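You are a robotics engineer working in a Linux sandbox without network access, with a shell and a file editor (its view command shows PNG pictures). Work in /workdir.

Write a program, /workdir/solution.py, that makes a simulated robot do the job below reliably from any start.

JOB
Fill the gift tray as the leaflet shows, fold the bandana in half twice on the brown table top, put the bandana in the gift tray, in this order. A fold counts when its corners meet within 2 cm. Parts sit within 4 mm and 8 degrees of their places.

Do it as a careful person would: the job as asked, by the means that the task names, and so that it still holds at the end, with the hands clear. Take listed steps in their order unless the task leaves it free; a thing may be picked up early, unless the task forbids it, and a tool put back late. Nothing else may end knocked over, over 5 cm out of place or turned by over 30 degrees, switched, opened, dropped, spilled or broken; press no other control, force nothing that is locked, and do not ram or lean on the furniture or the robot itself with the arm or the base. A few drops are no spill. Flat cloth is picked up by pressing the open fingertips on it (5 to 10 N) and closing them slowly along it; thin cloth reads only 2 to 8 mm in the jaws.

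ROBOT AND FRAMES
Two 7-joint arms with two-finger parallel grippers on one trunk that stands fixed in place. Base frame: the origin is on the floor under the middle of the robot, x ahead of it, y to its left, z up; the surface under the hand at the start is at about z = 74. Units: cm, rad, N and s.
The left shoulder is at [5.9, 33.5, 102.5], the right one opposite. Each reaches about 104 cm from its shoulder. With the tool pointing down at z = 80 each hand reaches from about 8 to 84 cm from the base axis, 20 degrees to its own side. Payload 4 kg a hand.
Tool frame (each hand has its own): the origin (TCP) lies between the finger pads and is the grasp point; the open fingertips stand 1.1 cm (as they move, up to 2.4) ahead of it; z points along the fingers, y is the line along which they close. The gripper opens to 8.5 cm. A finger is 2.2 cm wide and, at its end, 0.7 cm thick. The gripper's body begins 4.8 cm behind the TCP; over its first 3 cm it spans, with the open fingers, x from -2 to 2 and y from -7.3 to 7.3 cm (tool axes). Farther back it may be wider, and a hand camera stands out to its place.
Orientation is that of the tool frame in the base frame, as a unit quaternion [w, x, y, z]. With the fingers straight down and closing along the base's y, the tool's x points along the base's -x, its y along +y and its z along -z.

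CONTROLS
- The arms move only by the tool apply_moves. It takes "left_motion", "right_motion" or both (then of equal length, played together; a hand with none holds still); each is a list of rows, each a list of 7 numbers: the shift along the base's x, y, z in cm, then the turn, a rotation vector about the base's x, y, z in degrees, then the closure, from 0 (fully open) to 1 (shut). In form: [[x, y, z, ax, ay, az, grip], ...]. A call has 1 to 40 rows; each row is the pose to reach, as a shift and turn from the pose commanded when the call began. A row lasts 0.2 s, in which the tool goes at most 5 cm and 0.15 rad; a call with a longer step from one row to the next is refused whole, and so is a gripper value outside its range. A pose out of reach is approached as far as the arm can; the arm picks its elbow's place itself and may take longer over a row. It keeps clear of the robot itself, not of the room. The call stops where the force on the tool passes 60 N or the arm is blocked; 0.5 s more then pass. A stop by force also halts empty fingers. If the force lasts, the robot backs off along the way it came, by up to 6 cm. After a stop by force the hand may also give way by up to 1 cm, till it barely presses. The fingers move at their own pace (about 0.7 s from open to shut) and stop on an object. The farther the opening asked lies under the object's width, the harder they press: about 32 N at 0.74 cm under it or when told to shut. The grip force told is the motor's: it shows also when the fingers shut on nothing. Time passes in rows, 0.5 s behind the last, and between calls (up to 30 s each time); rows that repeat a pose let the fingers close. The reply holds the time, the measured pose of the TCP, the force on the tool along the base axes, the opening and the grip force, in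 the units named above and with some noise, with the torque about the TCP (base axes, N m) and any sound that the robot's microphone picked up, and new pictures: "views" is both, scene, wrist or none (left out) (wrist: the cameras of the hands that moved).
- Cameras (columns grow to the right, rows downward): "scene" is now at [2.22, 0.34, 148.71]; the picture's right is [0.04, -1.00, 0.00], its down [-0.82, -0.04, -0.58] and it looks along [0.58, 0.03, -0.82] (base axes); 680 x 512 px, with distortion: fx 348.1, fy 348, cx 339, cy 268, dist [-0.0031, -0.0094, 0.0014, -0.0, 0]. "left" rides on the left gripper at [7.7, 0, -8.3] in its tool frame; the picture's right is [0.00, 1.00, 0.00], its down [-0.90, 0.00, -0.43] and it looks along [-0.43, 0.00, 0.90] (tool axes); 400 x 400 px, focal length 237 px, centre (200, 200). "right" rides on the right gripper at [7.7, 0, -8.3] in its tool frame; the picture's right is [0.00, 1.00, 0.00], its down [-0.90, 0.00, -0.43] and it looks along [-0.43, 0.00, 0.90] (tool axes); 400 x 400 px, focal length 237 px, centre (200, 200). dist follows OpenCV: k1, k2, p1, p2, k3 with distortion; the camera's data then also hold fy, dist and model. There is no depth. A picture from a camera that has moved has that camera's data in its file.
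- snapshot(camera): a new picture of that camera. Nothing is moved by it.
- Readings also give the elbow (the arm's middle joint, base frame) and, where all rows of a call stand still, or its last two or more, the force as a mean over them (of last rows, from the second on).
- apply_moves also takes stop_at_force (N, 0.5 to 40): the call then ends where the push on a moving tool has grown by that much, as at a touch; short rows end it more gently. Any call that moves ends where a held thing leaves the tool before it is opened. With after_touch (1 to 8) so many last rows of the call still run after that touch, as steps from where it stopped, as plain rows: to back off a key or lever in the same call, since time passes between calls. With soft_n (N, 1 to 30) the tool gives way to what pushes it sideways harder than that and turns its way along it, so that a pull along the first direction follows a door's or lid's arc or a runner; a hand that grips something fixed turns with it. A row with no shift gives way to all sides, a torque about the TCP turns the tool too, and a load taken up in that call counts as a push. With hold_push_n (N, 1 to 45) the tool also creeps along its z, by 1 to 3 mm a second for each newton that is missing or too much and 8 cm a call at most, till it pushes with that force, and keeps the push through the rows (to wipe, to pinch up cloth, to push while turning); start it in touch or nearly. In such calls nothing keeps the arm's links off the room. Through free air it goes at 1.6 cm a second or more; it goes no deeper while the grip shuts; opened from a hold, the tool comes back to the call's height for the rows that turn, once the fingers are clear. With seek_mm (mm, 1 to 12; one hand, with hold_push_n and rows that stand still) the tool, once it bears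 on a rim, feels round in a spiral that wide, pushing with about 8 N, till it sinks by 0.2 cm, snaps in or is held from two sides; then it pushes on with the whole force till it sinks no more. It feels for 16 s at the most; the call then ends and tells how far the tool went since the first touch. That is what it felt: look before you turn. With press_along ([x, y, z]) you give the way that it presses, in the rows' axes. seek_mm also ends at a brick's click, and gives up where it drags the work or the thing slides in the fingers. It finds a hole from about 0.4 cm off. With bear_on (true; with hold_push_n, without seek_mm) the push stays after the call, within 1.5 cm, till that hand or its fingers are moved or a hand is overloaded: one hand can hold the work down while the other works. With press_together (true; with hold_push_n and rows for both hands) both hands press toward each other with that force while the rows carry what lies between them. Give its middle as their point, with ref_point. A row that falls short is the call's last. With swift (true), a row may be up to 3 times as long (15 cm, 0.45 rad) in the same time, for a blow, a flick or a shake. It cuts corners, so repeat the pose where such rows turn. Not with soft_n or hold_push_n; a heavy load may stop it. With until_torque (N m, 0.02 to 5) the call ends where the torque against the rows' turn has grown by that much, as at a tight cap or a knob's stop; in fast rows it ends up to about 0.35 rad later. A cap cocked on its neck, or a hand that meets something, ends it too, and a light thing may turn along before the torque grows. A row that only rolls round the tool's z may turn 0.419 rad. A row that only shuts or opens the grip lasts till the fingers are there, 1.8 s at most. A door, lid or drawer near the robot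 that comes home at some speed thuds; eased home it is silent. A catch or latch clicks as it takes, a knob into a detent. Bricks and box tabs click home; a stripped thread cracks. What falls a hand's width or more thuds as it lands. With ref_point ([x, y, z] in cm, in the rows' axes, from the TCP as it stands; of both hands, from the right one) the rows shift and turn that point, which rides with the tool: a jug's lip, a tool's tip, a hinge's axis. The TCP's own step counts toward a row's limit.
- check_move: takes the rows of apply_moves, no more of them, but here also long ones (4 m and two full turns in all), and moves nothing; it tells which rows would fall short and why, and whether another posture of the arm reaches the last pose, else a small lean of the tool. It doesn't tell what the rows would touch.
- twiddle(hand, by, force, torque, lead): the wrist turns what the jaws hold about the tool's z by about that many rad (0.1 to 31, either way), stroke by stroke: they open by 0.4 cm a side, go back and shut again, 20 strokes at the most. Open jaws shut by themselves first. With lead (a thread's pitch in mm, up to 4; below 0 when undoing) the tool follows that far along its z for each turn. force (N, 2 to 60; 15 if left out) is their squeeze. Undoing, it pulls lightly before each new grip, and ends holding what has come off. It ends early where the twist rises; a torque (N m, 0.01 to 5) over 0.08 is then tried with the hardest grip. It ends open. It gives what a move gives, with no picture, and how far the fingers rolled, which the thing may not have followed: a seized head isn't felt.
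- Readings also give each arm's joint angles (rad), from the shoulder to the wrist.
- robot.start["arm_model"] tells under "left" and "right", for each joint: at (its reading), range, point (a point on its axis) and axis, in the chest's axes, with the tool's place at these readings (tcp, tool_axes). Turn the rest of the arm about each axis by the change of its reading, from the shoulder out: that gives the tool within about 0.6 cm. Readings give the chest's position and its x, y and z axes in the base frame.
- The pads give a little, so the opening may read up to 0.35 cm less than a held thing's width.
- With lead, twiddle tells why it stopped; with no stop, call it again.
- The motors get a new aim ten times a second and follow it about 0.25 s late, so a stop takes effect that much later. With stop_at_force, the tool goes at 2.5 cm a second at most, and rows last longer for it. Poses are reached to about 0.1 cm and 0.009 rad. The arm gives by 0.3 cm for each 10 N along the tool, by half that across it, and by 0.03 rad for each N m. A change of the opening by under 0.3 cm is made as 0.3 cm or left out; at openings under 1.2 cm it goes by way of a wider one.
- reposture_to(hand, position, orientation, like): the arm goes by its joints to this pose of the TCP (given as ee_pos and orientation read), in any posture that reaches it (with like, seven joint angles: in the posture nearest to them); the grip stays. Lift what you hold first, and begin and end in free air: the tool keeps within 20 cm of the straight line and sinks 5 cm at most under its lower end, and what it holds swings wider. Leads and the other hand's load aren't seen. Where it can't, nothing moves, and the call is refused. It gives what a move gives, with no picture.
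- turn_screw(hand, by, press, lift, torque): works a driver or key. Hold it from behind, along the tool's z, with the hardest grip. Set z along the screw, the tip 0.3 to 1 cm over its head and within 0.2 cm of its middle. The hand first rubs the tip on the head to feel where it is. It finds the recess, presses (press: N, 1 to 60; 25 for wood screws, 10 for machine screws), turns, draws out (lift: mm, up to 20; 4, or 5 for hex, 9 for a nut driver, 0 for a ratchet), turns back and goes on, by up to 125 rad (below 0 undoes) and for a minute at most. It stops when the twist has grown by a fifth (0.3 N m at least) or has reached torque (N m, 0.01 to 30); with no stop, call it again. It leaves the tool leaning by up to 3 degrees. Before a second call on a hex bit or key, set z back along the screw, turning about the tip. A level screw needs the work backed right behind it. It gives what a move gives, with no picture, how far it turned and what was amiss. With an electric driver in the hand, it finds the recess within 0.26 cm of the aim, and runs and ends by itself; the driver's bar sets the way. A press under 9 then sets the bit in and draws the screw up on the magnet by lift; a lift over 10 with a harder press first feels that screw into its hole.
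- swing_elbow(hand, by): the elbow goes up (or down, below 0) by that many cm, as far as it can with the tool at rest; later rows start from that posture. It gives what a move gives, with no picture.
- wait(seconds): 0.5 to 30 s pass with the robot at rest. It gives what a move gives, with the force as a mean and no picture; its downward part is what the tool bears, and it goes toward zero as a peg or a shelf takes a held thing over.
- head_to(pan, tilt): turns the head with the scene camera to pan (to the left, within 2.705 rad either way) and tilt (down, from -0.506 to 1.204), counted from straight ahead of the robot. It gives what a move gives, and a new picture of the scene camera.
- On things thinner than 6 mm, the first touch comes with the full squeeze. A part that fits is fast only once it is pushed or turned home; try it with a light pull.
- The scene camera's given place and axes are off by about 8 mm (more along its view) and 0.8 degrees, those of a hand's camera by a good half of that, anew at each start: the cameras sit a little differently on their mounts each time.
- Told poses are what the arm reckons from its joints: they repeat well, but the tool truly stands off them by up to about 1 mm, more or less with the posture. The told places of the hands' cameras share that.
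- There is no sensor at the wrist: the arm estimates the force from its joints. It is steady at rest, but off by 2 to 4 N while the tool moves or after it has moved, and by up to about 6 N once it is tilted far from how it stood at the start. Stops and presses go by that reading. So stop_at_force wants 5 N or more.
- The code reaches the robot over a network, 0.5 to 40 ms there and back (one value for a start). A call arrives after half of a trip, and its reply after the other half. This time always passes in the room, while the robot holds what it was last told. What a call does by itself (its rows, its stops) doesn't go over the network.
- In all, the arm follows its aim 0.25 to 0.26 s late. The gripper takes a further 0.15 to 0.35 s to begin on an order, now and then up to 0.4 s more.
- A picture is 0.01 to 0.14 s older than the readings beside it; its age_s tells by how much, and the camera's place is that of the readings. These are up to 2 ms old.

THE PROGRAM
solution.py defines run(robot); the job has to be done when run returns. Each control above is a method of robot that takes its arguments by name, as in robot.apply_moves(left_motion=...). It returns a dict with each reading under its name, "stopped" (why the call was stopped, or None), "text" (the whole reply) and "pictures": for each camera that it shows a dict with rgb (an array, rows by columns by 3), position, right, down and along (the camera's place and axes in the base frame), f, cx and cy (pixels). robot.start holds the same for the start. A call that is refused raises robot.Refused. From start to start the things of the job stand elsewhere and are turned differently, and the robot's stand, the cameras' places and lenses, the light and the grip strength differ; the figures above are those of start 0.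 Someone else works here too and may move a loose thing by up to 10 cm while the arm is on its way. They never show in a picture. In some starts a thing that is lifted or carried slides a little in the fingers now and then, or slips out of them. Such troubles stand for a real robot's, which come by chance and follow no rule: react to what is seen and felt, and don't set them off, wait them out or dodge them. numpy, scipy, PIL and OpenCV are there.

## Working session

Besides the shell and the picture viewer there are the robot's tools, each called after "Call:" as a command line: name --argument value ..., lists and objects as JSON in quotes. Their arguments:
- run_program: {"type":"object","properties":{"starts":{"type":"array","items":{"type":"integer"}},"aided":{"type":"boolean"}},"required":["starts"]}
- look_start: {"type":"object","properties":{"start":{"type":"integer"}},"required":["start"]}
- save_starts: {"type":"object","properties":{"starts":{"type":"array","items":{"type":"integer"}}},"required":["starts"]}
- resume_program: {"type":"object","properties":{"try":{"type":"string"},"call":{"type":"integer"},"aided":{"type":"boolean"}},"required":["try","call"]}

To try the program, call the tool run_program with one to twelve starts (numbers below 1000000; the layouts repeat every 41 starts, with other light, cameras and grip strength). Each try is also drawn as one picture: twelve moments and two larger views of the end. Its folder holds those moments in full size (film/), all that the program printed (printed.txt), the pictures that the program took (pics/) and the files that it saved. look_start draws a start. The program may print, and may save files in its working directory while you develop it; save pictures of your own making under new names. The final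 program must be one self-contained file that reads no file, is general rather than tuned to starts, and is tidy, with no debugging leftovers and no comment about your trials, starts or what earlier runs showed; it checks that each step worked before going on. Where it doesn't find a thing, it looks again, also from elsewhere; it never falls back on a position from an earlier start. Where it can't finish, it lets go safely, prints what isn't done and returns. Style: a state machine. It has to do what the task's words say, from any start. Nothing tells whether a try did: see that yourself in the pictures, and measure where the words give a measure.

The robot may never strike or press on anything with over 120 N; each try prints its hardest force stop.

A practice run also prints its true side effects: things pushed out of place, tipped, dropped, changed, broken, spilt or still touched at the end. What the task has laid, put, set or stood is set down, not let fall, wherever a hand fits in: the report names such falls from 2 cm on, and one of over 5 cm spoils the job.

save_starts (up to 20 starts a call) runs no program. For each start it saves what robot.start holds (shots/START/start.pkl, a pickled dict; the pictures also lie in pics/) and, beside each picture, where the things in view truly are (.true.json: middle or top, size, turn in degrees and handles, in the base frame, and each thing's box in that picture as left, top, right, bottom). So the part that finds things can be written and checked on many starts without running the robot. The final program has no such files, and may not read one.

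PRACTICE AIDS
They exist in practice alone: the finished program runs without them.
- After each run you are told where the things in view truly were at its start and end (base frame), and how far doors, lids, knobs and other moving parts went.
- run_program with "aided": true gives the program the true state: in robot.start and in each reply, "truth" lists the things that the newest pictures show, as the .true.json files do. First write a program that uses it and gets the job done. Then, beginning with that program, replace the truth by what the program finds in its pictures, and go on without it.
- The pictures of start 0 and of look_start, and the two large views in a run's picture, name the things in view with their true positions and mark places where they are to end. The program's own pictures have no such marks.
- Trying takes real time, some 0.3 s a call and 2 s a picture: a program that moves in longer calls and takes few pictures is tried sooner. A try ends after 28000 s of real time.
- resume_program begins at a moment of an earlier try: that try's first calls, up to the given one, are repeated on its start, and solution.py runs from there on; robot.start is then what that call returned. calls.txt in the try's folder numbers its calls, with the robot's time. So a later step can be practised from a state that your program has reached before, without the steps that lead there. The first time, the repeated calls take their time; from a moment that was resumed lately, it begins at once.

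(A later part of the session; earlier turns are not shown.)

```bash
cd /workdir && sed -n 1,330p src/f_parts.py
```

```text
# ---------------------------------------------------------------- handling the parts

PAD_DEPTH = .9                                      # a part is held this far behind the fingertips
EASY_REACH = 68.                                    # from the shoulder, with the fingers straight down
SLACK, RELEASE = 1.6, 1.1                           # how much wider than a part the fingers open to take and to leave it
HANDOVER = vec(50, 0, 92)                           # where the hands meet to turn a long part over
WALL_OPENING = 1.8                                  # their opening over a wall of the tray
NUDGES = (0, 0), (.07, 0), (-.12, .06), (.1, -.14), (.1, .16), (-.14, -.12), (.27, 0), (-.27, 0)    # to feel for a small part's seat


class Seat:
    """Where a part belongs: its host, its pose there, how deep it goes in and how far above the floor it is let go."""

    def __init__(self, host, pose, depth, early=0.):
        self.host, self.pose, self.depth, self.early = host, pose, depth, early


SEATS = {
    'divider': Seat('tray', frame(0, SLOT_Y, TRAY_WALL), TRAY_HEIGHT - TRAY_WALL),
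    'insert': Seat('tray', frame(0, INSERT_Y, TRAY_WALL), TRAY_HEIGHT - TRAY_WALL, early=1.1),   # no finger fits beside it
    **{name: Seat('insert', frame(x, 0, INSERT_TOP - POCKET_DEPTH), POCKET_DEPTH) for name, x in POCKET_X.items()},
    'pot': Seat('insert', frame(WELL_X, 0, INSERT_TOP - WELL_DEPTH), WELL_DEPTH),
    'gold ring': Seat('insert', frame(PEG_X, 0, INSERT_TOP), PEG_TOP - INSERT_TOP),
    'silver ring': Seat('insert', frame(PEG_X, 0, INSERT_TOP + RING_HEIGHT), PEG_TOP - INSERT_TOP - RING_HEIGHT)}


def lead_in(name, attempt):
    """The poses by which a part passes the rim of its seat, from where its foot is level with that rim."""
    if name == 'divider':
        # One end, then the other, sweeps across its slot as it sinks; the first end is kept against its wall.
        end, poses = vec(-10.45, 0, 0), []
        for t in np.linspace(0, 1, 37):
            poses.append(Frame((.2, .22 * np.sin(6 * np.pi * t), .25 - .8 * t), turn((0, -3, 0))))
        for t in np.linspace(0, 1, 37):
            poses.append(Frame((-.2 - .2 * t, 0, -.55 - .1 * t), turn((0, 2.4 * (t - 1), (.9 + .3 * attempt) * np.sin(6 * np.pi * t)))))
        return [Frame(end) @ pose @ Frame(-end) for pose in poses]
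    if name == 'insert':
        # Its outer edge dips in first and is laid against the wall, which leaves the other one clear of the ribs.
        edge = vec(0, 2.8, 0)
        return [Frame(edge + (0, y, z), turn((roll, 0, 0))) @ Frame(-edge)
                for y, z, roll in ((-.15, 1, -6), (-.15, -.3, -6), (.35, -.35, -6), (.45, -.8, 0))]
    return [Frame((*NUDGES[attempt], z)) for z in (.4, -.5)]


# Where a part may be gripped: the point between the pads, the line they close along, the width, and a cost.
ALONG, ACROSS = vec(1, 0, 0), vec(0, 1, 0)
GRIPS = {
    'divider': [((x, 0, z), ACROSS, 1.2, cost + z - 1.9) for x, cost in ((-2.2, 0), (-4.5, 1), (2.5, 2.5), (5, 3.5)) for z in (1.9, 2.6)],
    'insert': [((x, 0, z), side * ACROSS, 5.6, abs(x) / 3 + 3.65 - z) for x in (0, 2, -2, 4, -4) for z in (3.65, 2.5) for side in (1, -1)],
    **dict.fromkeys(POCKET_X, [((0, 0, 2.85), ACROSS, 1.6, 0), ((0, 0, 3.15), ACROSS, 1.6, .5),
                               ((0, 0, 2), ACROSS, 1.6, 1), ((0, 0, 2.4), ALONG, 2.4, 1.5), ((0, 0, 1.7), ALONG, 2.4, 3)]),
    'pot': [((0, 0, 2.75), ACROSS, 3.2, 0), ((0, 0, 3.05), ACROSS, 3.2, .7), ((0, 0, 1.9), ACROSS, 3.2, 1)],
    **dict.fromkeys(('gold ring', 'silver ring'), [((0, 0, 1.15), ACROSS, 2.6, 0), ((0, 0, 1.45), ACROSS, 2.6, .8),
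                                                   ((0, 0, 1.7), ACROSS, 2.6, 2)])}


# How far a gripped part may be off (cm, degrees) while it still stands, once it hangs, and when it has slid down.
STANDING, HANGING, SLID = ((.2, .06, .04), (.4, .5, .5)), ((.2, .06, .02), (.4, 1.5, .5)), ((.05, .06, .5), (.4, 1.5, .5))


def upper_face(pose):
    """The outward direction, in a long part's own frame, of the face that is uppermost."""
    return max((ACROSS, -ACROSS, UP, -UP), key=lambda face: pose.R[2] @ face)


def face_hold(thing, face, x, side, angle=0, depth=PAD_DEPTH):
    """The tool in a long part's frame when the fingers straddle one of its faces, and the width between them."""
    box, closing = thing.solids[0], side * np.cross(ALONG, face)
    fingers, width = turn(closing * angle) @ -face, 2 * np.abs(closing) @ box.half
    point = box.mid + face * box.half + x * ALONG
    return Frame(point + fingers * (depth - tip_reach(width)), np.c_[np.cross(closing, fingers), closing, fingers]), width


class Plan:
    """How a part is taken and where it goes: the tool in the part's frame at either end, and the spin of the part."""

    def __init__(self, thing, width, hold, taking, spin, goal, purpose):
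        self.thing, self.width, self.hold, self.taking, self.spin, self.goal = thing, width, hold, taking, spin, goal
        self.purpose = purpose                      # 'seat', 'set down' or 'turn over'
        # The fingers follow a miniature down to its narrow cap, should it slide. The insert would crush in a hard grip.
        self.squeeze = 0 if thing.name == 'divider' or thing.name in POCKET_X else width - .35
        self.opening = min(width + SLACK + angle_between(hold.R[:, 1], taking.R[:, 1]) / 25, WIDE_OPEN)

    def fits(self, body, hand):
        """Whether a hand holds something of the part's width."""
        return body.holds(hand) and abs(body.width(hand) - self.width + .1) < .35


class Planner:
    """Chooses how the right hand grips a thing so that it can both take it and leave it."""

    def __init__(self, body, scene):
        self.body, self.scene, self.arm = body, scene, body.arms['right']

    def strain(self, tool):
        """How awkward a tool pose is for the arm."""
        lean, span = angle_between(tool.R[:, 2], -UP), max(self.arm.span(tool), self.arm.span(tool.shifted(7 * UP)))
        if lean > 62 or span > ARM_SPAN[1] or self.arm.span(tool) < ARM_SPAN[0]:
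            return np.inf
        twist = (heading(-tool.R[:, 0]) - self.arm.bearing(tool.p)) % 360 - 180
        return (lean / 18) ** 2 + (twist / 140) ** 4 + max(span - 68, 0) / 3

    def room(self, thing, pose, tool, openings):
        """How far the hand stays from the table and from other things as it goes in and out."""
        fingers, rest = (np.vstack(group) for group in zip(*map(hand_points, openings)))
        points = tool(np.vstack([fingers, rest]))
        swept = np.vstack([points, points + 2 * UP, points + 4.5 * UP, points - 2.5 * tool.R[:, 2], points - 5 * tool.R[:, 2]])
        return min(self.scene.clearance(swept, thing), thing.distance(tool(rest), pose).min()), points[:, 2].min() - TABLE

    def crowding(self, *grasp):
        beside, below = self.room(*grasp)
        return .25 / beside if min(beside, below) > .12 else np.inf

    def holds(self, thing):
        """The ways to hold a thing: cost, the tool in the thing's frame, and the width between the pads."""
        standing = upright(self.scene.placed[thing])
        if thing.radius > 10 and not standing:
            face = upper_face(self.scene.placed[thing])
            for x, side, angle, depth in itertools.product((0, 3.5, -3.5), (1, -1), (0, 15, -15, 30, -30), (1.6, .95, .6)):
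                yield (abs(x) / 2 - 2 * depth, *face_hold(thing, face, x, side, angle, depth))
            return
        for (point, closing, width, cost), back in itertools.product(GRIPS[thing.name], (0,) if standing else (0, .35, .7, 1.15)):
            cost = cost if standing else abs(point[2] - thing.solids[0].mid[2])
            for angle in (0, 10, -10, 20, -20, 30, -30, 45, -45, 60, -60, 75, -75, 90, -90, 105, -105, 120, -120, 135, -135):
                fingers = turn(closing * angle) @ -UP
                axes = np.c_[np.cross(closing, fingers), closing, fingers]
                yield cost + back, Frame(point + fingers * (PAD_DEPTH - back - tip_reach(width)), axes), width
        if thing.name == 'insert':
            # At the end of the arm's reach the fingers lean across it: one lies on its upper edge, the other's tip on its side.
            for x, side, skew in itertools.product((0, 3, -3), (1, -1), (10, -10, 18, -18)):
                axes = turn((skew, 0, 0)) @ frame(yaw=90 - 90 * side).R @ FINGERS_DOWN
                down = PAD_DEPTH + 5.6 * np.sin(np.radians(abs(skew)))
                tips = vec(x, -2.8 * np.sign(skew), INSERT_TOP - down)
                width = 5.6 * np.cos(np.radians(skew)) + down * np.sin(np.radians(abs(skew)))
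                yield 2 + abs(x) / 3, Frame(tips + axes @ (0, side * np.sign(skew) * width / 2, -tip_reach(width)), axes), width

    def takings(self, thing, hold, width):
        """The tool poses that lead to a hold, with their costs: the narrow divider squares itself to leaning fingers."""
        pivot = Frame((0, 0, tip_reach(width) - PAD_DEPTH))
        return [(hold @ pivot.turned((skew, 0, 0)) @ pivot.inv, 2 * bool(skew) + abs(skew) / 8)
                for skew in ((0, 12, -12, 22, -22, 32, -32) if width < 1.3 else (0,))]

    def devise(self, thing, goals, purpose='seat'):
        """The easiest plan that takes a part to one of the goals (pose, cost); None if there is none."""
        pose, queue, order = self.scene.placed[thing], [], itertools.count()
        spins = thing.spins if upright(pose) or thing.radius < 10 else (0,)
        for cost, hold, width in self.holds(thing) if goals else ():
            picks = sorted(((c + self.strain(pose @ frame(yaw=spin) @ taking), spin, taking) for spin in spins
                            for taking, c in self.takings(thing, hold, width)), key=lambda entry: entry[0])
            if picks[0][0] < np.inf:
                places = sorted(((c + 1.5 * self.strain(goal @ hold), goal) for goal, c in goals), key=lambda entry: entry[0])
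                heapq.heappush(queue, (cost + picks[0][0] + places[0][0], next(order), (cost, hold, width, picks, places)))
        tried, reached = 0, {}
        while queue and queue[0][0] < np.inf and tried + len(reached) < 200:
            total, _, entry = heapq.heappop(queue)
            if isinstance(entry, Plan):
                take, leave = self.stances(entry)
                key = entry.taking, entry.spin
                if key not in reached:
                    reached[key] = self.joints_at(take)
                tried += reached[key] is not None
                if reached[key] is not None and self.arm.follow(reached[key], [take] + self.scene.way(take, leave)) is not None:
                    print('  plan', thing.name, round(total, 1), entry.hold.p, 'lean', *[s.lean for s in self.stances(entry)], 'yaw', *[round(s.yaw) for s in self.stances(entry)])  #D
                    return entry
                continue
            cost, hold, width, picks, places = entry
            places = [(c + self.crowding(thing, goal, goal @ hold, (width, width + RELEASE)), goal) for c, goal in places[:16] if c < np.inf]
            for c, spin, taking in picks[:16] if min(c for c, _ in places) < np.inf else []:
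                plans = [(d, Plan(thing, width, hold, taking, spin, goal, purpose)) for d, goal in places if c + d < np.inf]
                if plans:
                    c += self.crowding(thing, pose, pose @ frame(yaw=spin) @ taking, (width, plans[0][1].opening))
                for d, plan in plans:
                    take, leave = self.stances(plan)
                    heapq.heappush(queue, (cost + c + d + abs(take.yaw - leave.yaw) / 400, next(order), plan))
        return None

    def choose(self, thing):
        """A plan that seats a part or turns a long one over; failing that, one that stands it in a better place, or lays it there."""
        pose, plan = self.scene.placed[thing], None
        standing = upright(pose)
        if standing and thing is not self.scene.askew:
            plan = self.devise(thing, self.seat_goals(thing), 'seat')
        elif not standing and thing.radius > 10:
            plan = self.devise(thing, [(pose, 0)], 'turn over')
        for rest in thing.rests[:1 if standing else None]:
            plan = plan or self.devise(thing, self.free_goals(thing, rest), 'set down')
        return plan

    def pushes(self, thing):
        """The pushes that keep a part on the table and off the other things: a cost, the point pushed, the direction and the length.

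        A push is good if it leaves the part in reach and with room around it. Pushed at an end, a long part turns."""
        scene, pose, box = self.scene, self.scene.placed[thing], thing.solids[0]
        wrists = np.array([hold((0, 0, -WRIST_TO_TCP)) for _, hold, _ in self.holds(thing) if (pose.R @ hold.R)[2, 2] < -.7] or [box.mid])
        points, below = thing.points[::2], [scene.insert] * (thing is scene.askew)
        least, long = min(scene.clearance(pose(points), thing, *below) - .05, .4), thing.radius > 10
        for end, aside, length in itertools.product((0, -1, 1) if long else (0,), range(0, 360, 90 if long else 30), (2.5, 4.5, 7)):
            point, pivot = (pose(box.mid * UP + end * share * box.half[0] * ALONG) for share in (.85, -.45))
            ahead = towards(heading(pose.R[:, 0]) + aside)
            rate = np.degrees(np.cross(point - pivot, ahead)) * UP / max(norm(point - pivot), 1) ** 2
            way = [Frame(pivot, turn(rate * k)) @ Frame(-pivot) @ pose if end else pose.shifted(k * ahead) for k in np.linspace(0, length, 6)[1:]]
            rooms = [scene.clearance(step(points), thing, *below) for step in way]
            nearer = ahead @ level(point - self.arm.shoulder) < -.7
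            if (aside % 180 or not end) and min(rooms) > least and (nearer or scene.on_table(point[None] + (length + 3) * ahead)):
                span = norm(way[-1](wrists) - self.arm.shoulder, axis=1).min()
                yield max(span - 56, 0) + 3 / max(rooms[-1], .1) - length / 5, point, ahead, length

    def shove(self, thing):
        """The stances from and to which the fingertips push a part a little way."""
        scene, pose, options = self.scene, self.scene.placed[thing], []
        for cost, point, ahead, length in sorted(self.pushes(thing), key=lambda push: push[0])[:24]:
            opening = min(.7 * thing.radius, 6) * (norm(point - pose(thing.solids[0].mid * UP)) < 1)
            hand, outward = np.vstack(hand_points(opening)), level(point - self.arm.shoulder)
            heights = [scene.floor(point[None])[0] + .35] + [point[2]] * (thing is scene.askew)
            for lean, spin, z in itertools.product((0, 15, 30, 45), (0, 180), heights):
                on_part = self.arm.stance(Stance.by_tips(point, heading(ahead) + spin, outward * lean, opening).tool, opening)
                on_part = on_part.but(by=(z - on_part.tool(hand)[:, 2].min()) * UP)
                start = next(stance for stance in (on_part.but(by=-back * ahead) for back in np.arange(1, 40, .5))
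                             if thing.distance(np.vstack([stance.tool(hand) + up * UP for up in (0, 1.5, 3)]), pose).min() > .6)
                way = [start.but(by=k * ahead) for k in np.linspace(0, length + .7, 4)]
                if self.strain(start.tool) < np.inf and all(scene.clearance(stance.tool(hand), thing) > .2 for stance in way):
                    options.append((cost + self.strain(start.tool) / 3, start, way[-1]))
        for _, start, end in sorted(options, key=lambda option: option[0])[:30]:
            if self.body.can_go('right', scene.way(self.body.stance('right'), start) + [end]):
                return start, end
        raise Trouble(f'there is no way to grip or push the {thing.name}')

    def stances(self, plan):
        taken = self.scene.placed[plan.thing] @ frame(yaw=plan.spin)
        return self.arm.stance(taken @ plan.taking, plan.opening), self.arm.stance(plan.goal @ plan.hold, plan.squeeze)

    def joints_at(self, take):
        """The arm's joint angles once it has gone in to take a part; None if it can't get there."""
        now = self.body.stance('right')
        return self.arm.follow(self.body.joints('right'), [now] + self.scene.way(now, take.but(by=-7 * take.tool.R[:, 2])) + [take])

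    def seat_goals(self, thing):
        seat = SEATS[thing.name]
        pose = (self.scene.placed[self.scene.things[seat.host]] @ seat.pose).shifted(seat.early * UP)
        return [(pose @ frame(yaw=spin), 0) for spin in thing.spins]

    def free_goals(self, thing, rest=Frame()):
        """Free places in easy reach, on the table or in the tray, where a part may be left to be gripped anew.

        One that is left lying points its top aside and a little toward the arm, with room for the leaning hand that is to stand it up."""
        scene, goals, hand = self.scene, collections.defaultdict(list), np.vstack(hand_points(4.5))
        spots = np.vstack([scene.table_spots, scene.placed[scene.tray]((0, BED_Y, 0))])
        for spot, z in zip(spots, scene.floor(spots)):
            cost = (norm((spot - self.arm.shoulder)[:2]) - 54) ** 2 / 80
            for yaw in range(0, 360, 30) if cost < 3 and scene.clearance(at_height(spot, TABLE + 2)[None], thing) > 2.9 else ():
                pose = frame(spot[0], spot[1], z, yaw) @ rest
                points, top = pose(thing.points[::3]), pose.R[:, 2]
                askew = 0 if upright(pose) else angle_between(top, level(self.arm.shoulder - spot))
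                if askew < 110 and scene.on_bare_table(points):
                    needed = [at_level(points, TABLE + 2.5)]
                    if not upright(pose):
                        needed.append(Stance.by_tips(pose((0, 0, 1.7)), heading(top), -45 * top, 4.5).tool(hand))
                    room = scene.clearance(np.vstack(needed), thing)
                    goals[yaw] += [(pose, cost + 6 / room + abs(askew - 75) / 15)] if room > 1.5 else []
        return [goal for group in goals.values() for goal in sorted(group, key=lambda goal: goal[1])[:8]]


class Handler(Planner):
    """Picks and places rigid things with the right hand."""

    def __init__(self, body, scene):
        super().__init__(body, scene)
        self.plan = self.grip = None                # grip: the held part in the tool frame
        self.tray_home = None                       # where the tray stood before the hand first moved it

    def take(self, plan):
        """Looks at the part once more from close by, and grips it. False if it has to be planned anew."""
        body, scene, thing = self.body, self.scene, plan.thing
        if scene.left_holds_part():                 # it may have swung in the left hand's fingers
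            plan.opening = min(plan.opening + 3, WIDE_OPEN)
        take, expected = self.stances(plan)[0], scene.placed[thing]
        scene.travel('right', take.but(by=-7 * take.tool.R[:, 2]))
        if not scene.update(body.view('right'), thing) or not alike(scene.placed[thing], expected, thing):
            return False
        pose = min((scene.placed[thing] @ frame(yaw=spin) for spin in thing.spins),
                   key=lambda pose: norm(turn_of(pose.R @ (expected @ frame(yaw=plan.spin)).R.T)))
        take = Stance.of(pose @ plan.taking, take.yaw, take.opening)
        body.move('right', take.but(by=-4 * take.tool.R[:, 2]))
        body.go({'right': [take]}, step=.5, rest=1, stop_at_force=7)
        tool = body.tool('right')
        if norm(tool.p - take.p) < .45:
            body.grip('right', plan.squeeze)
        print('  take', tool.p - take.p, 'width', body.width('right'), body.reading['right_grasp_force'])  #D
        if not (body.holds('right') if thing is scene.askew else plan.fits(body, 'right')):
            self.let_go(plan.opening, -take.tool.R[:, 2])
            if thing is scene.askew:
                scene.forget(thing, pose.p)
            return False
        squared = tool @ plan.taking.inv @ plan.hold
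        self.plan, self.grip = plan, Frame(squared.inv(pose.p) * (1, 0, 1) + plan.hold.inv.p * ACROSS, plan.hold.R.T)
        view = body.view('right')
        self.inspect(view, STANDING)                # later, a picture could not tell a part off sideways from one slid down
        if thing.name == 'pot' and not lid_shows(view, view.tool @ self.grip):
            print('! pot reversed')  #D
            scene.placed[thing] = pose @ lying((180, 0, 0), 3.2)
            self.let_go(plan.opening, -take.tool.R[:, 2])
            return False
        return True

    def lift(self):
        self.withdraw_left()
        self.scene.forget(self.plan.thing, self.body.tool('right').p)
        self.body.move('right', self.body.stance('right').but(by=1.5 * UP), step=.75)

    def push(self, thing):
        start, end = self.shove(thing)
        self.scene.travel('right', start.but(by=4 * UP))
        if not self.body.go({'right': [start]}, step=.5, rest=1, stop_at_force=9):
            self.body.go({'right': [end]}, step=.5, stop_at_force=12)
        now = self.body.stance('right')
        self.body.move('right', now.but(by=level(start.p - end.p) + .5 * UP), now.but(by=level(start.p - end.p) + 7 * UP), step=2)
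        self.scene.forget(thing, self.scene.placed[thing].p + now.p - start.p)
        print('! pushed', thing.name, start.p, now.p, start.lean)  #D

    def turn_over(self):
        """Rolls the held part by a quarter turn and gives it to the left hand, from which it can be gripped anew from above."""
        body, scene, thing = self.body, self.scene, self.plan.thing
        body.move('right', body.stance('right').but(z=max(body.tool('right').p[2], HANDOVER[2])), rest=1)
        self.inspect(body.view('right'))
        face, now = upper_face(body.tool('right') @ self.grip), body.stance('right')
        rising = UP if face @ ACROSS else -self.plan.hold.R[:, 1]
        axes = np.array([np.cross(rising, face), -face, rising])
        goal = Frame(HANDOVER - axes @ thing.solids[0].mid, axes)
```

```bash
cd /workdir && sed -n 331,610p src/f_parts.py
```

```text
        giving = Stance.of(goal @ self.grip.inv, 90, self.plan.squeeze)
        holds = [face_hold(thing, -face, -7.3 * axes[0, 0], side, depth=1.2)[0] for side in (1, -1)]
        taking = body.arms['left'].stance(max((goal @ hold for hold in holds), key=lambda tool: tool.R[0, 0]), self.plan.opening)
        body.move('right', *scene.way(now, Stance(giving.p, max(giving.yaw, 80), opening=giving.opening)), giving, rest=1)
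        scene.travel('left', taking.but(by=-6 * taking.tool.R[:, 2]))
        body.move('left', taking, step=.8, rest=1)
        body.grip('left', self.plan.squeeze)
        scene.placed[scene.left_hand] = body.tool('left')
        if not self.plan.fits(body, 'left'):
            self.withdraw_left()
            raise Trouble(f'the left hand has missed the {thing.name}')
        scene.placed[thing] = goal
        self.let_go(self.plan.opening, -giving.tool.R[:, 2])
        print('! handed over', thing.name, body.width('left'), body.reading['left_force'])  #D

    def withdraw_left(self):
        """The left hand leaves a part that it has been holding up."""
        if self.scene.placed.pop(self.scene.left_hand, None):
            self.body.grip('left', min(self.body.width('left') + SLACK, WIDE_OPEN))
            stance = self.body.stance('left')
            self.body.move('left', stance.but(by=-12 * stance.tool.R[:, 2]), step=2)
            self.scene.park('left')

    def let_go(self, opening, away=UP):
        self.body.grip('right', opening)
        self.grip, stance = None, self.body.stance('right')
        self.body.move('right', stance.but(by=2.5 * away), stance.but(by=7 * away), step=2, rest=1)

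    def inspect(self, view, play=HANGING, suspect=False):
        """Measures how the part sits in the fingers: as it was, or slid down or swung about the pads since. False if it doesn't show."""
        thing, tool, pose = self.plan.thing, view.tool, view.tool @ self.grip
        if not self.body.holds('right'):
            raise Trouble(f'the {thing.name} has slipped from the fingers')
        if self.plan.width < 1.3:                   # the divider's swing and height hardly show, and are found by touch
            pose, play = pose @ frame(divider_slip(view, pose)), (STANDING[0], (.4, .03, .5))
        axes = np.c_[np.cross(tool.R[:, 1], UP), tool.R[:, 1], UP]
        pads = tool @ Frame((0, 0, tip_reach(self.plan.width) - PAD_DEPTH))

        def fitted(swing, drop):
            placed = {**self.scene.placed, thing: (pads @ Frame(R=turn((0, swing, 0))) @ pads.inv @ pose).shifted(-drop * UP)}
            agreeing, share = fit([view], placed, {thing: (placed[thing], freedom(*(SLID if drop else play), axes))})[thing]
            return agreeing * share * (1 - abs(swing) / 100 - .25 * bool(drop)), share, placed[thing]

        fits, drops = [fitted(0, 0)], (0, .35, .7, 1.05, 1.4, 1.8, 2.2, 2.6)
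        if play is HANGING and fits[0][1] < .85:
            fits += [fitted(0, drop) for drop in drops[1:]]
        if play is HANGING and (suspect or max(share for _, share, _ in fits) < .65):
            fits += [fitted(swing, drop) for swing in (0, 7, -7, 16, -16, 28, -28) for drop in (-.4,) + drops]
        _, share, found = max(fits, key=lambda entry: entry[0])
        grip = self.grip  #D
        if share > .55:
            self.grip = tool.inv @ found
        print('  held', round(_), round(share, 2), self.grip.p - grip.p, turn_of(self.grip.R @ grip.R.T))  #D
        if play is HANGING and norm(self.grip.p - grip.p) > .2: print('! slid in hand', thing.name, self.grip.p - grip.p, round(share, 2))  #D
        return share > .55

    def measure(self, host, suspect=False):
        """Fits the held part and its host in the same picture, so that the camera's errors drop out."""
        scene, view = self.scene, self.body.view('right')
        if not self.inspect(view, suspect=suspect) and self.plan.thing is scene.insert:       # once in, it can't be taken out again
            raise Trouble('the insert is not held the right way round')
        placed = {**scene.placed, self.plan.thing: view.tool @ self.grip}
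        agreeing, share = fit([view], placed, {host: (placed[host], freedom((.3, .3, .05), (.1, .1, 2)))})[host]
        print('  host', agreeing, round(share, 2), placed[host].p - scene.placed[host].p, turn_of(placed[host].R @ scene.placed[host].R.T))  #D
        if agreeing >= 20 and share > .65:
            scene.put(host, placed[host])
        return share > .5

    def stance_for(self, pose):
        """The stance that has the held part at this pose."""
        return Stance.of(pose @ self.grip.inv, self.arm.stance(self.plan.goal @ self.plan.hold, 0).yaw, self.plan.squeeze)

    def touch_down(self, pose, force=6):
        """Lowers the held part on a pose until it bears. Tells how far above that pose it then is."""
        goal = self.stance_for(pose)
        self.body.go({'right': [goal.but(by=-.5 * UP)]}, step=.25, stop_at_force=force)
        return self.body.tool('right').p[2] - goal.p[2]

    def felt(self, short):
        """Takes note that the held part hangs lower than was thought."""
        self.grip = self.grip.shifted(self.body.tool('right').R.T @ (-short * UP))

    def can_leave(self, goal):
        tool, width = goal @ self.grip.inv, self.plan.width
        return self.strain(tool) < np.inf and min(self.room(self.plan.thing, goal, tool, (width, width + RELEASE))) > -.12

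    def set_down(self):
        """Stands the held part on a free place."""
        scene, plan, thing = self.scene, self.plan, self.plan.thing
        self.body.move('right', self.body.stance('right').but(z=CRUISE), rest=1)
        self.inspect(self.body.view('right'))
        goals = sorted(self.free_goals(thing), key=lambda goal: goal[1] + self.strain(goal[0] @ self.grip.inv))
        for plan.goal in sorted([plan.goal] * (plan.purpose != 'seat') + [goal for goal, _ in goals], key=lambda goal: not self.can_leave(goal)):
            above = self.stance_for(plan.goal.shifted(2.5 * UP))
            if self.body.can_go('right', scene.way(self.body.stance('right'), above)):
                scene.travel('right', above)
                short = self.touch_down(plan.goal)
                print('! set down', thing.name, plan.goal.p, round(short, 2))  #D
                scene.placed[thing] = plan.goal
                return self.let_go(min(plan.width + SLACK, WIDE_OPEN))
        raise Trouble(f'there is no place to set the {thing.name} down')

    def level_divider(self, spin):
        """Presses the divider on the tray's end wall, which swings it level in the fingers and tells how low it hangs."""
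        wall = self.scene.placed[self.scene.tray] @ frame(0, (TRAY_SIZE[1] - TRAY_WALL) / 2, TRAY_HEIGHT) @ spin
        self.grip = Frame(self.grip.p, self.plan.hold.R.T)
        self.scene.travel('right', self.stance_for(wall.shifted(4 * UP)))
        short = self.touch_down(wall.shifted(-.8 * UP), 18) - .8
        print('  level', round(short, 2), self.body.reading['right_force'])  #D
        self.felt(np.clip(short + .05, -.5, .5))

    def steering(self, thing):
        """How a small part is moved aside as it sinks: against the arm's give, and so that it takes the insert to its place."""
        tray, off = self.scene.placed[self.scene.tray], self.misfit(self.scene.insert)[0][0]
        return -tray.R[:, 0] * np.clip(off, -.25, .25) * ('ring' not in thing.name) - .1 * level(self.body.tool('right').p - self.arm.shoulder)

    def seat(self):
        """Carries the held part to its seat and sets it in. False if it is still held, and needs another grip."""
        body, scene, plan = self.body, self.scene, self.plan
        thing, seat = plan.thing, SEATS[plan.thing.name]
        host = scene.things[seat.host]
        spin, small = Frame(R=(scene.placed[host] @ seat.pose).R.T @ plan.goal.R), host is scene.insert
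        first_grip = self.grip

        def from_rim(pose):
            return (scene.placed[host] @ seat.pose).shifted(seat.depth * UP) @ spin @ pose

        for attempt in range(len(NUDGES) if small else 3):
            if thing.name == 'divider':
                if not attempt:
                    scene.travel('right', self.stance_for(from_rim(frame(z=10))))
                    self.measure(host)
                self.level_divider(spin)
            if not (attempt and small):
                scene.travel('right', self.stance_for(from_rim(frame(z=4 if small else 10))))
                if not self.measure(host, attempt > 0):
                    raise Trouble(f'the {host.name} is not where it was')
            body.move('right', self.stance_for(from_rim(frame(z=1.5 if small else 2.5))), step=2, rest=1)
            if small:
                self.measure(host, attempt % 3 == 2)
            if not self.can_leave(from_rim(frame(z=seat.early - seat.depth))):
                print('! cannot leave', thing.name)  #D
                return False
            way = [self.stance_for(from_rim(pose)) for pose in lead_in(thing.name, attempt)]
            aside = (way[-1].p - self.stance_for(from_rim(Frame())).p) * (1, 1, 0)
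            steer = self.steering(thing) if small else 0
            bottom = from_rim(frame(z=seat.early - seat.depth)).shifted(aside + steer)
            if body.go({'right': way[:1]}, step=.4, rest=1, stop_at_force=6) or \
                    body.go({'right': way[1:]}, step=.15, stop_at_force=6 if small else 14):
                short = body.tool('right').p[2] - self.stance_for(bottom).p[2]
            else:
                short = self.touch_down(bottom.shifted(.5 * bool(seat.early) * UP)) + .5 * bool(seat.early)
                for force in (9, 13)[:1 if small else 2]:
                    if .3 < short < max(.8, seat.depth - seat.early - .8):
                        short = self.touch_down(bottom.shifted(.5 * UP), force) + .5
            print('  seat', thing.name, round(short, 2), body.reading['right_force'])  #D
            if short < .7:
                scene.put(host, scene.placed[host].shifted(steer + .1 * level(bottom.p - self.arm.shoulder) if small else .7 * aside))
                scene.placed[thing], scene.hosts[thing] = scene.placed[host] @ seat.pose @ spin, host
                self.let_go(plan.width + RELEASE)
                return True
            print('! rim', thing.name, attempt, round(short, 2))  #D
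            if small:                               # on the rim the part's height is felt: it is no higher than at first
                self.felt(max(short - seat.depth + .05, (body.tool('right').R @ (self.grip.p - first_grip.p))[2]))
            body.move('right', self.stance_for(from_rim(frame(z=1.5 if small else 4))), step=1)
        return False

    def misfit(self, thing):
        """How far a part is off its seat, in the seat's axes, and by how many degrees it is turned or tipped from it."""
        seat = SEATS[thing.name]
        miss = (self.scene.placed[self.scene.things[seat.host]] @ seat.pose).inv @ self.scene.placed[thing]
        return miss.p, min(norm(turn_of(miss.R @ frame(yaw=spin).R)) for spin in thing.spins) * (len(thing.spins) < 3)

    def has_dropped_in(self, thing):
        """Whether a part that slipped from the fingers has come to rest in its seat; if so, that is noted."""
        (shift, angle), seat = self.misfit(thing), SEATS[thing.name]
        if (np.abs(shift) < (.6, .3, .3)).all() and angle < 4 and self.scene.placed[thing].R[2, 2] > .99:
            self.scene.hosts[thing], self.scene.askew = self.scene.things[seat.host], None
        return thing in self.scene.hosts

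    def sits(self, thing, views):
        """Whether one of the pictures shows a part in its seat."""
        scene, expected = self.scene, self.scene.placed[thing]
        for view in views:
            if scene.hosts[thing] is scene.insert:
                scene.confirm(scene.tray, view, strict=True)
            scene.confirm(scene.hosts[thing], view)
            if scene.confirm(thing, view):
                shift, angle = self.misfit(thing)
                print('  sits', thing.name, shift, round(angle, 1))  #D
                if abs(shift[1]) < .3 and (angle < 1.5 if thing.name == 'divider' else angle < 8 and abs(shift[0]) < .6):
                    return True
                scene.put(thing, expected)
        return False

    def looks_at(self, thing):
        """Pictures of a part that has just been left: from where the hand is, which won't do for the divider, and from the sides."""
        stance = self.body.stance('right')
        yaw = stance.yaw - self.arm.bearing(stance.p)
        if thing.name != 'divider':
            yield self.body.view('right')
        for spin in sorted((90, -90), key=lambda spin: abs(yaw + spin - 180)):
            yield self.scene.look(self.scene.placed[thing].p, 17, (yaw + spin) % 360)

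    def centre_insert(self):
        """Slides the insert to its place, by a part that sits in it."""
        scene = self.scene
        for thing in [scene.things[name] for name in ('pot', *POCKET_X)]:
            plan = self.devise(thing, [(scene.placed[thing] @ frame(yaw=spin), 0) for spin in thing.spins])
            if plan and self.take(plan):
                shift = -1.2 * self.misfit(scene.insert)[0][0] * scene.placed[scene.tray].R[:, 0]
                self.body.move('right', self.body.stance('right').but(by=shift), step=.1, rest=1)
                scene.put(scene.insert, scene.placed[scene.insert].shifted(shift))
                return self.let_go(plan.width + RELEASE)

    # ---- the tray

    def tray_way(self, goal):
        """The poses by which the tray slides to a goal; None if something is in its way."""
        scene, pose = self.scene, self.scene.placed[self.scene.tray]
        way = [pose.shifted(t * (goal.p - pose.p)).turned(t * turn_of(goal.R @ pose.R.T)) for t in np.linspace(0, 1, 7)]
        room = [scene.clearance(step(scene.tray.edges[:, :3]), scene.tray, *scene.riders(scene.tray)) for step in way]
        return way if min(room) > min(2, room[0] - .1) else None

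    def nearer_poses(self):
        """Poses of the tray that bring all its places into easy reach, the nearest first; none if they are in reach."""
        pose = self.scene.placed[self.scene.tray]
        places = pose([(POCKET_X['yellow'], INSERT_Y, 0), (PEG_X, INSERT_Y, 0)])

        def excess(shift):
            return norm((places + shift - self.arm.shoulder)[:, :2], axis=1).max() - EASY_REACH

        shifts = [length * towards(angle) for length in range(1, 17) for angle in range(100, 261, 10) if excess(0) > 1.5]
        return [pose.shifted(shift) for shift in sorted(shifts, key=lambda s: norm(s) + 4 * max(excess(s), 0))]

    def turned_poses(self):
        """Poses of the tray that are turned and shifted from its own, the nearest first."""
        changes = sorted(itertools.product(range(-90, 91, 15), range(-12, 17, 4)), key=lambda change: abs(change[0]) + 4 * abs(change[1]))
        return [self.scene.placed[self.scene.tray].turned(angle * UP).shifted(vec(x, 0, 0)) for angle, x in changes[1:]]

    def wall_grips(self, way):
        """The hand's stances along a way of the tray, for each grip on a wall that will do, the easiest first."""
        tray, half, options = self.scene.tray, (np.array(TRAY_SIZE) - TRAY_WALL) / 2, []
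        grips = [((side * half[0], y), 90) for side in (-1, 1) for y in (-10, -5, 0)]
        grips += [((x, side * half[1]), 0) for side in (-1, 1) for x in (-6, 0, 6)]
        for (point, yaw), flip, lean in itertools.product(grips, (0, 180), (0, 25, -25)):
            axes = frame(yaw=yaw + flip).R @ turn((0, lean, 0)) @ FINGERS_DOWN
            tools = [pose @ Frame(vec(*point, 1.6) - axes[:, 2] * tip_reach(0), axes) for pose in way]
            lever = norm(np.cross(tools[0].p - way[0].p, way[-1].p - way[0].p)) / max(norm(way[-1].p - way[0].p), 5)
            cost = self.strain(tools[0]) + self.strain(tools[-1]) + lever / 4
            if cost < np.inf:
                stances = [self.arm.stance(tools[0], 0)]
                for tool in tools[1:]:
                    stances.append(Stance.of(tool, stances[-1].yaw, 0))
                options.append((cost + self.crowding(tray, way[0], tools[0], (WALL_OPENING,)), stances))
        return [stances for cost, stances in sorted(options, key=lambda option: option[0]) if cost < np.inf]

    def slide_tray(self, goals):
        """Takes the tray by a wall and slides it over the table, to the first of the goals that it can get to."""
        body, scene, pose = self.body, self.scene, self.scene.placed[self.scene.tray]
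        for way in itertools.islice(filter(None, map(self.tray_way, goals)), 8):
            for stances in self.wall_grips(way):
                take = stances[0].but(opening=WALL_OPENING)
                if not body.can_go('right', scene.way(body.stance('right'), take.but(by=7 * UP)) + stances):
                    continue
                scene.travel('right', take.but(by=7 * UP))
                if not scene.confirm(scene.tray, body.view('right')):
                    raise Trouble('the tray is not where it was')
                body.move('right', take.but(by=3 * UP))
                if not body.go({'right': [take]}, step=.5, stop_at_force=7):
                    self.tray_home = self.tray_home or pose
                    body.grip('right', 0)
                    body.go({'right': stances[1:]}, step=.8, rest=1)
                    now = body.stance('right')
                    scene.put(scene.tray, min(zip(way, stances), key=lambda step: norm(step[1].p - now.p))[0])
                    print('! slid', pose.p[:2], round(heading(pose.R[:, 0])), way[-1].p[:2], round(heading(way[-1].R[:, 0])), now.lean)  #D
                return self.let_go(WALL_OPENING)
        raise Trouble('the tray cannot be moved')
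```

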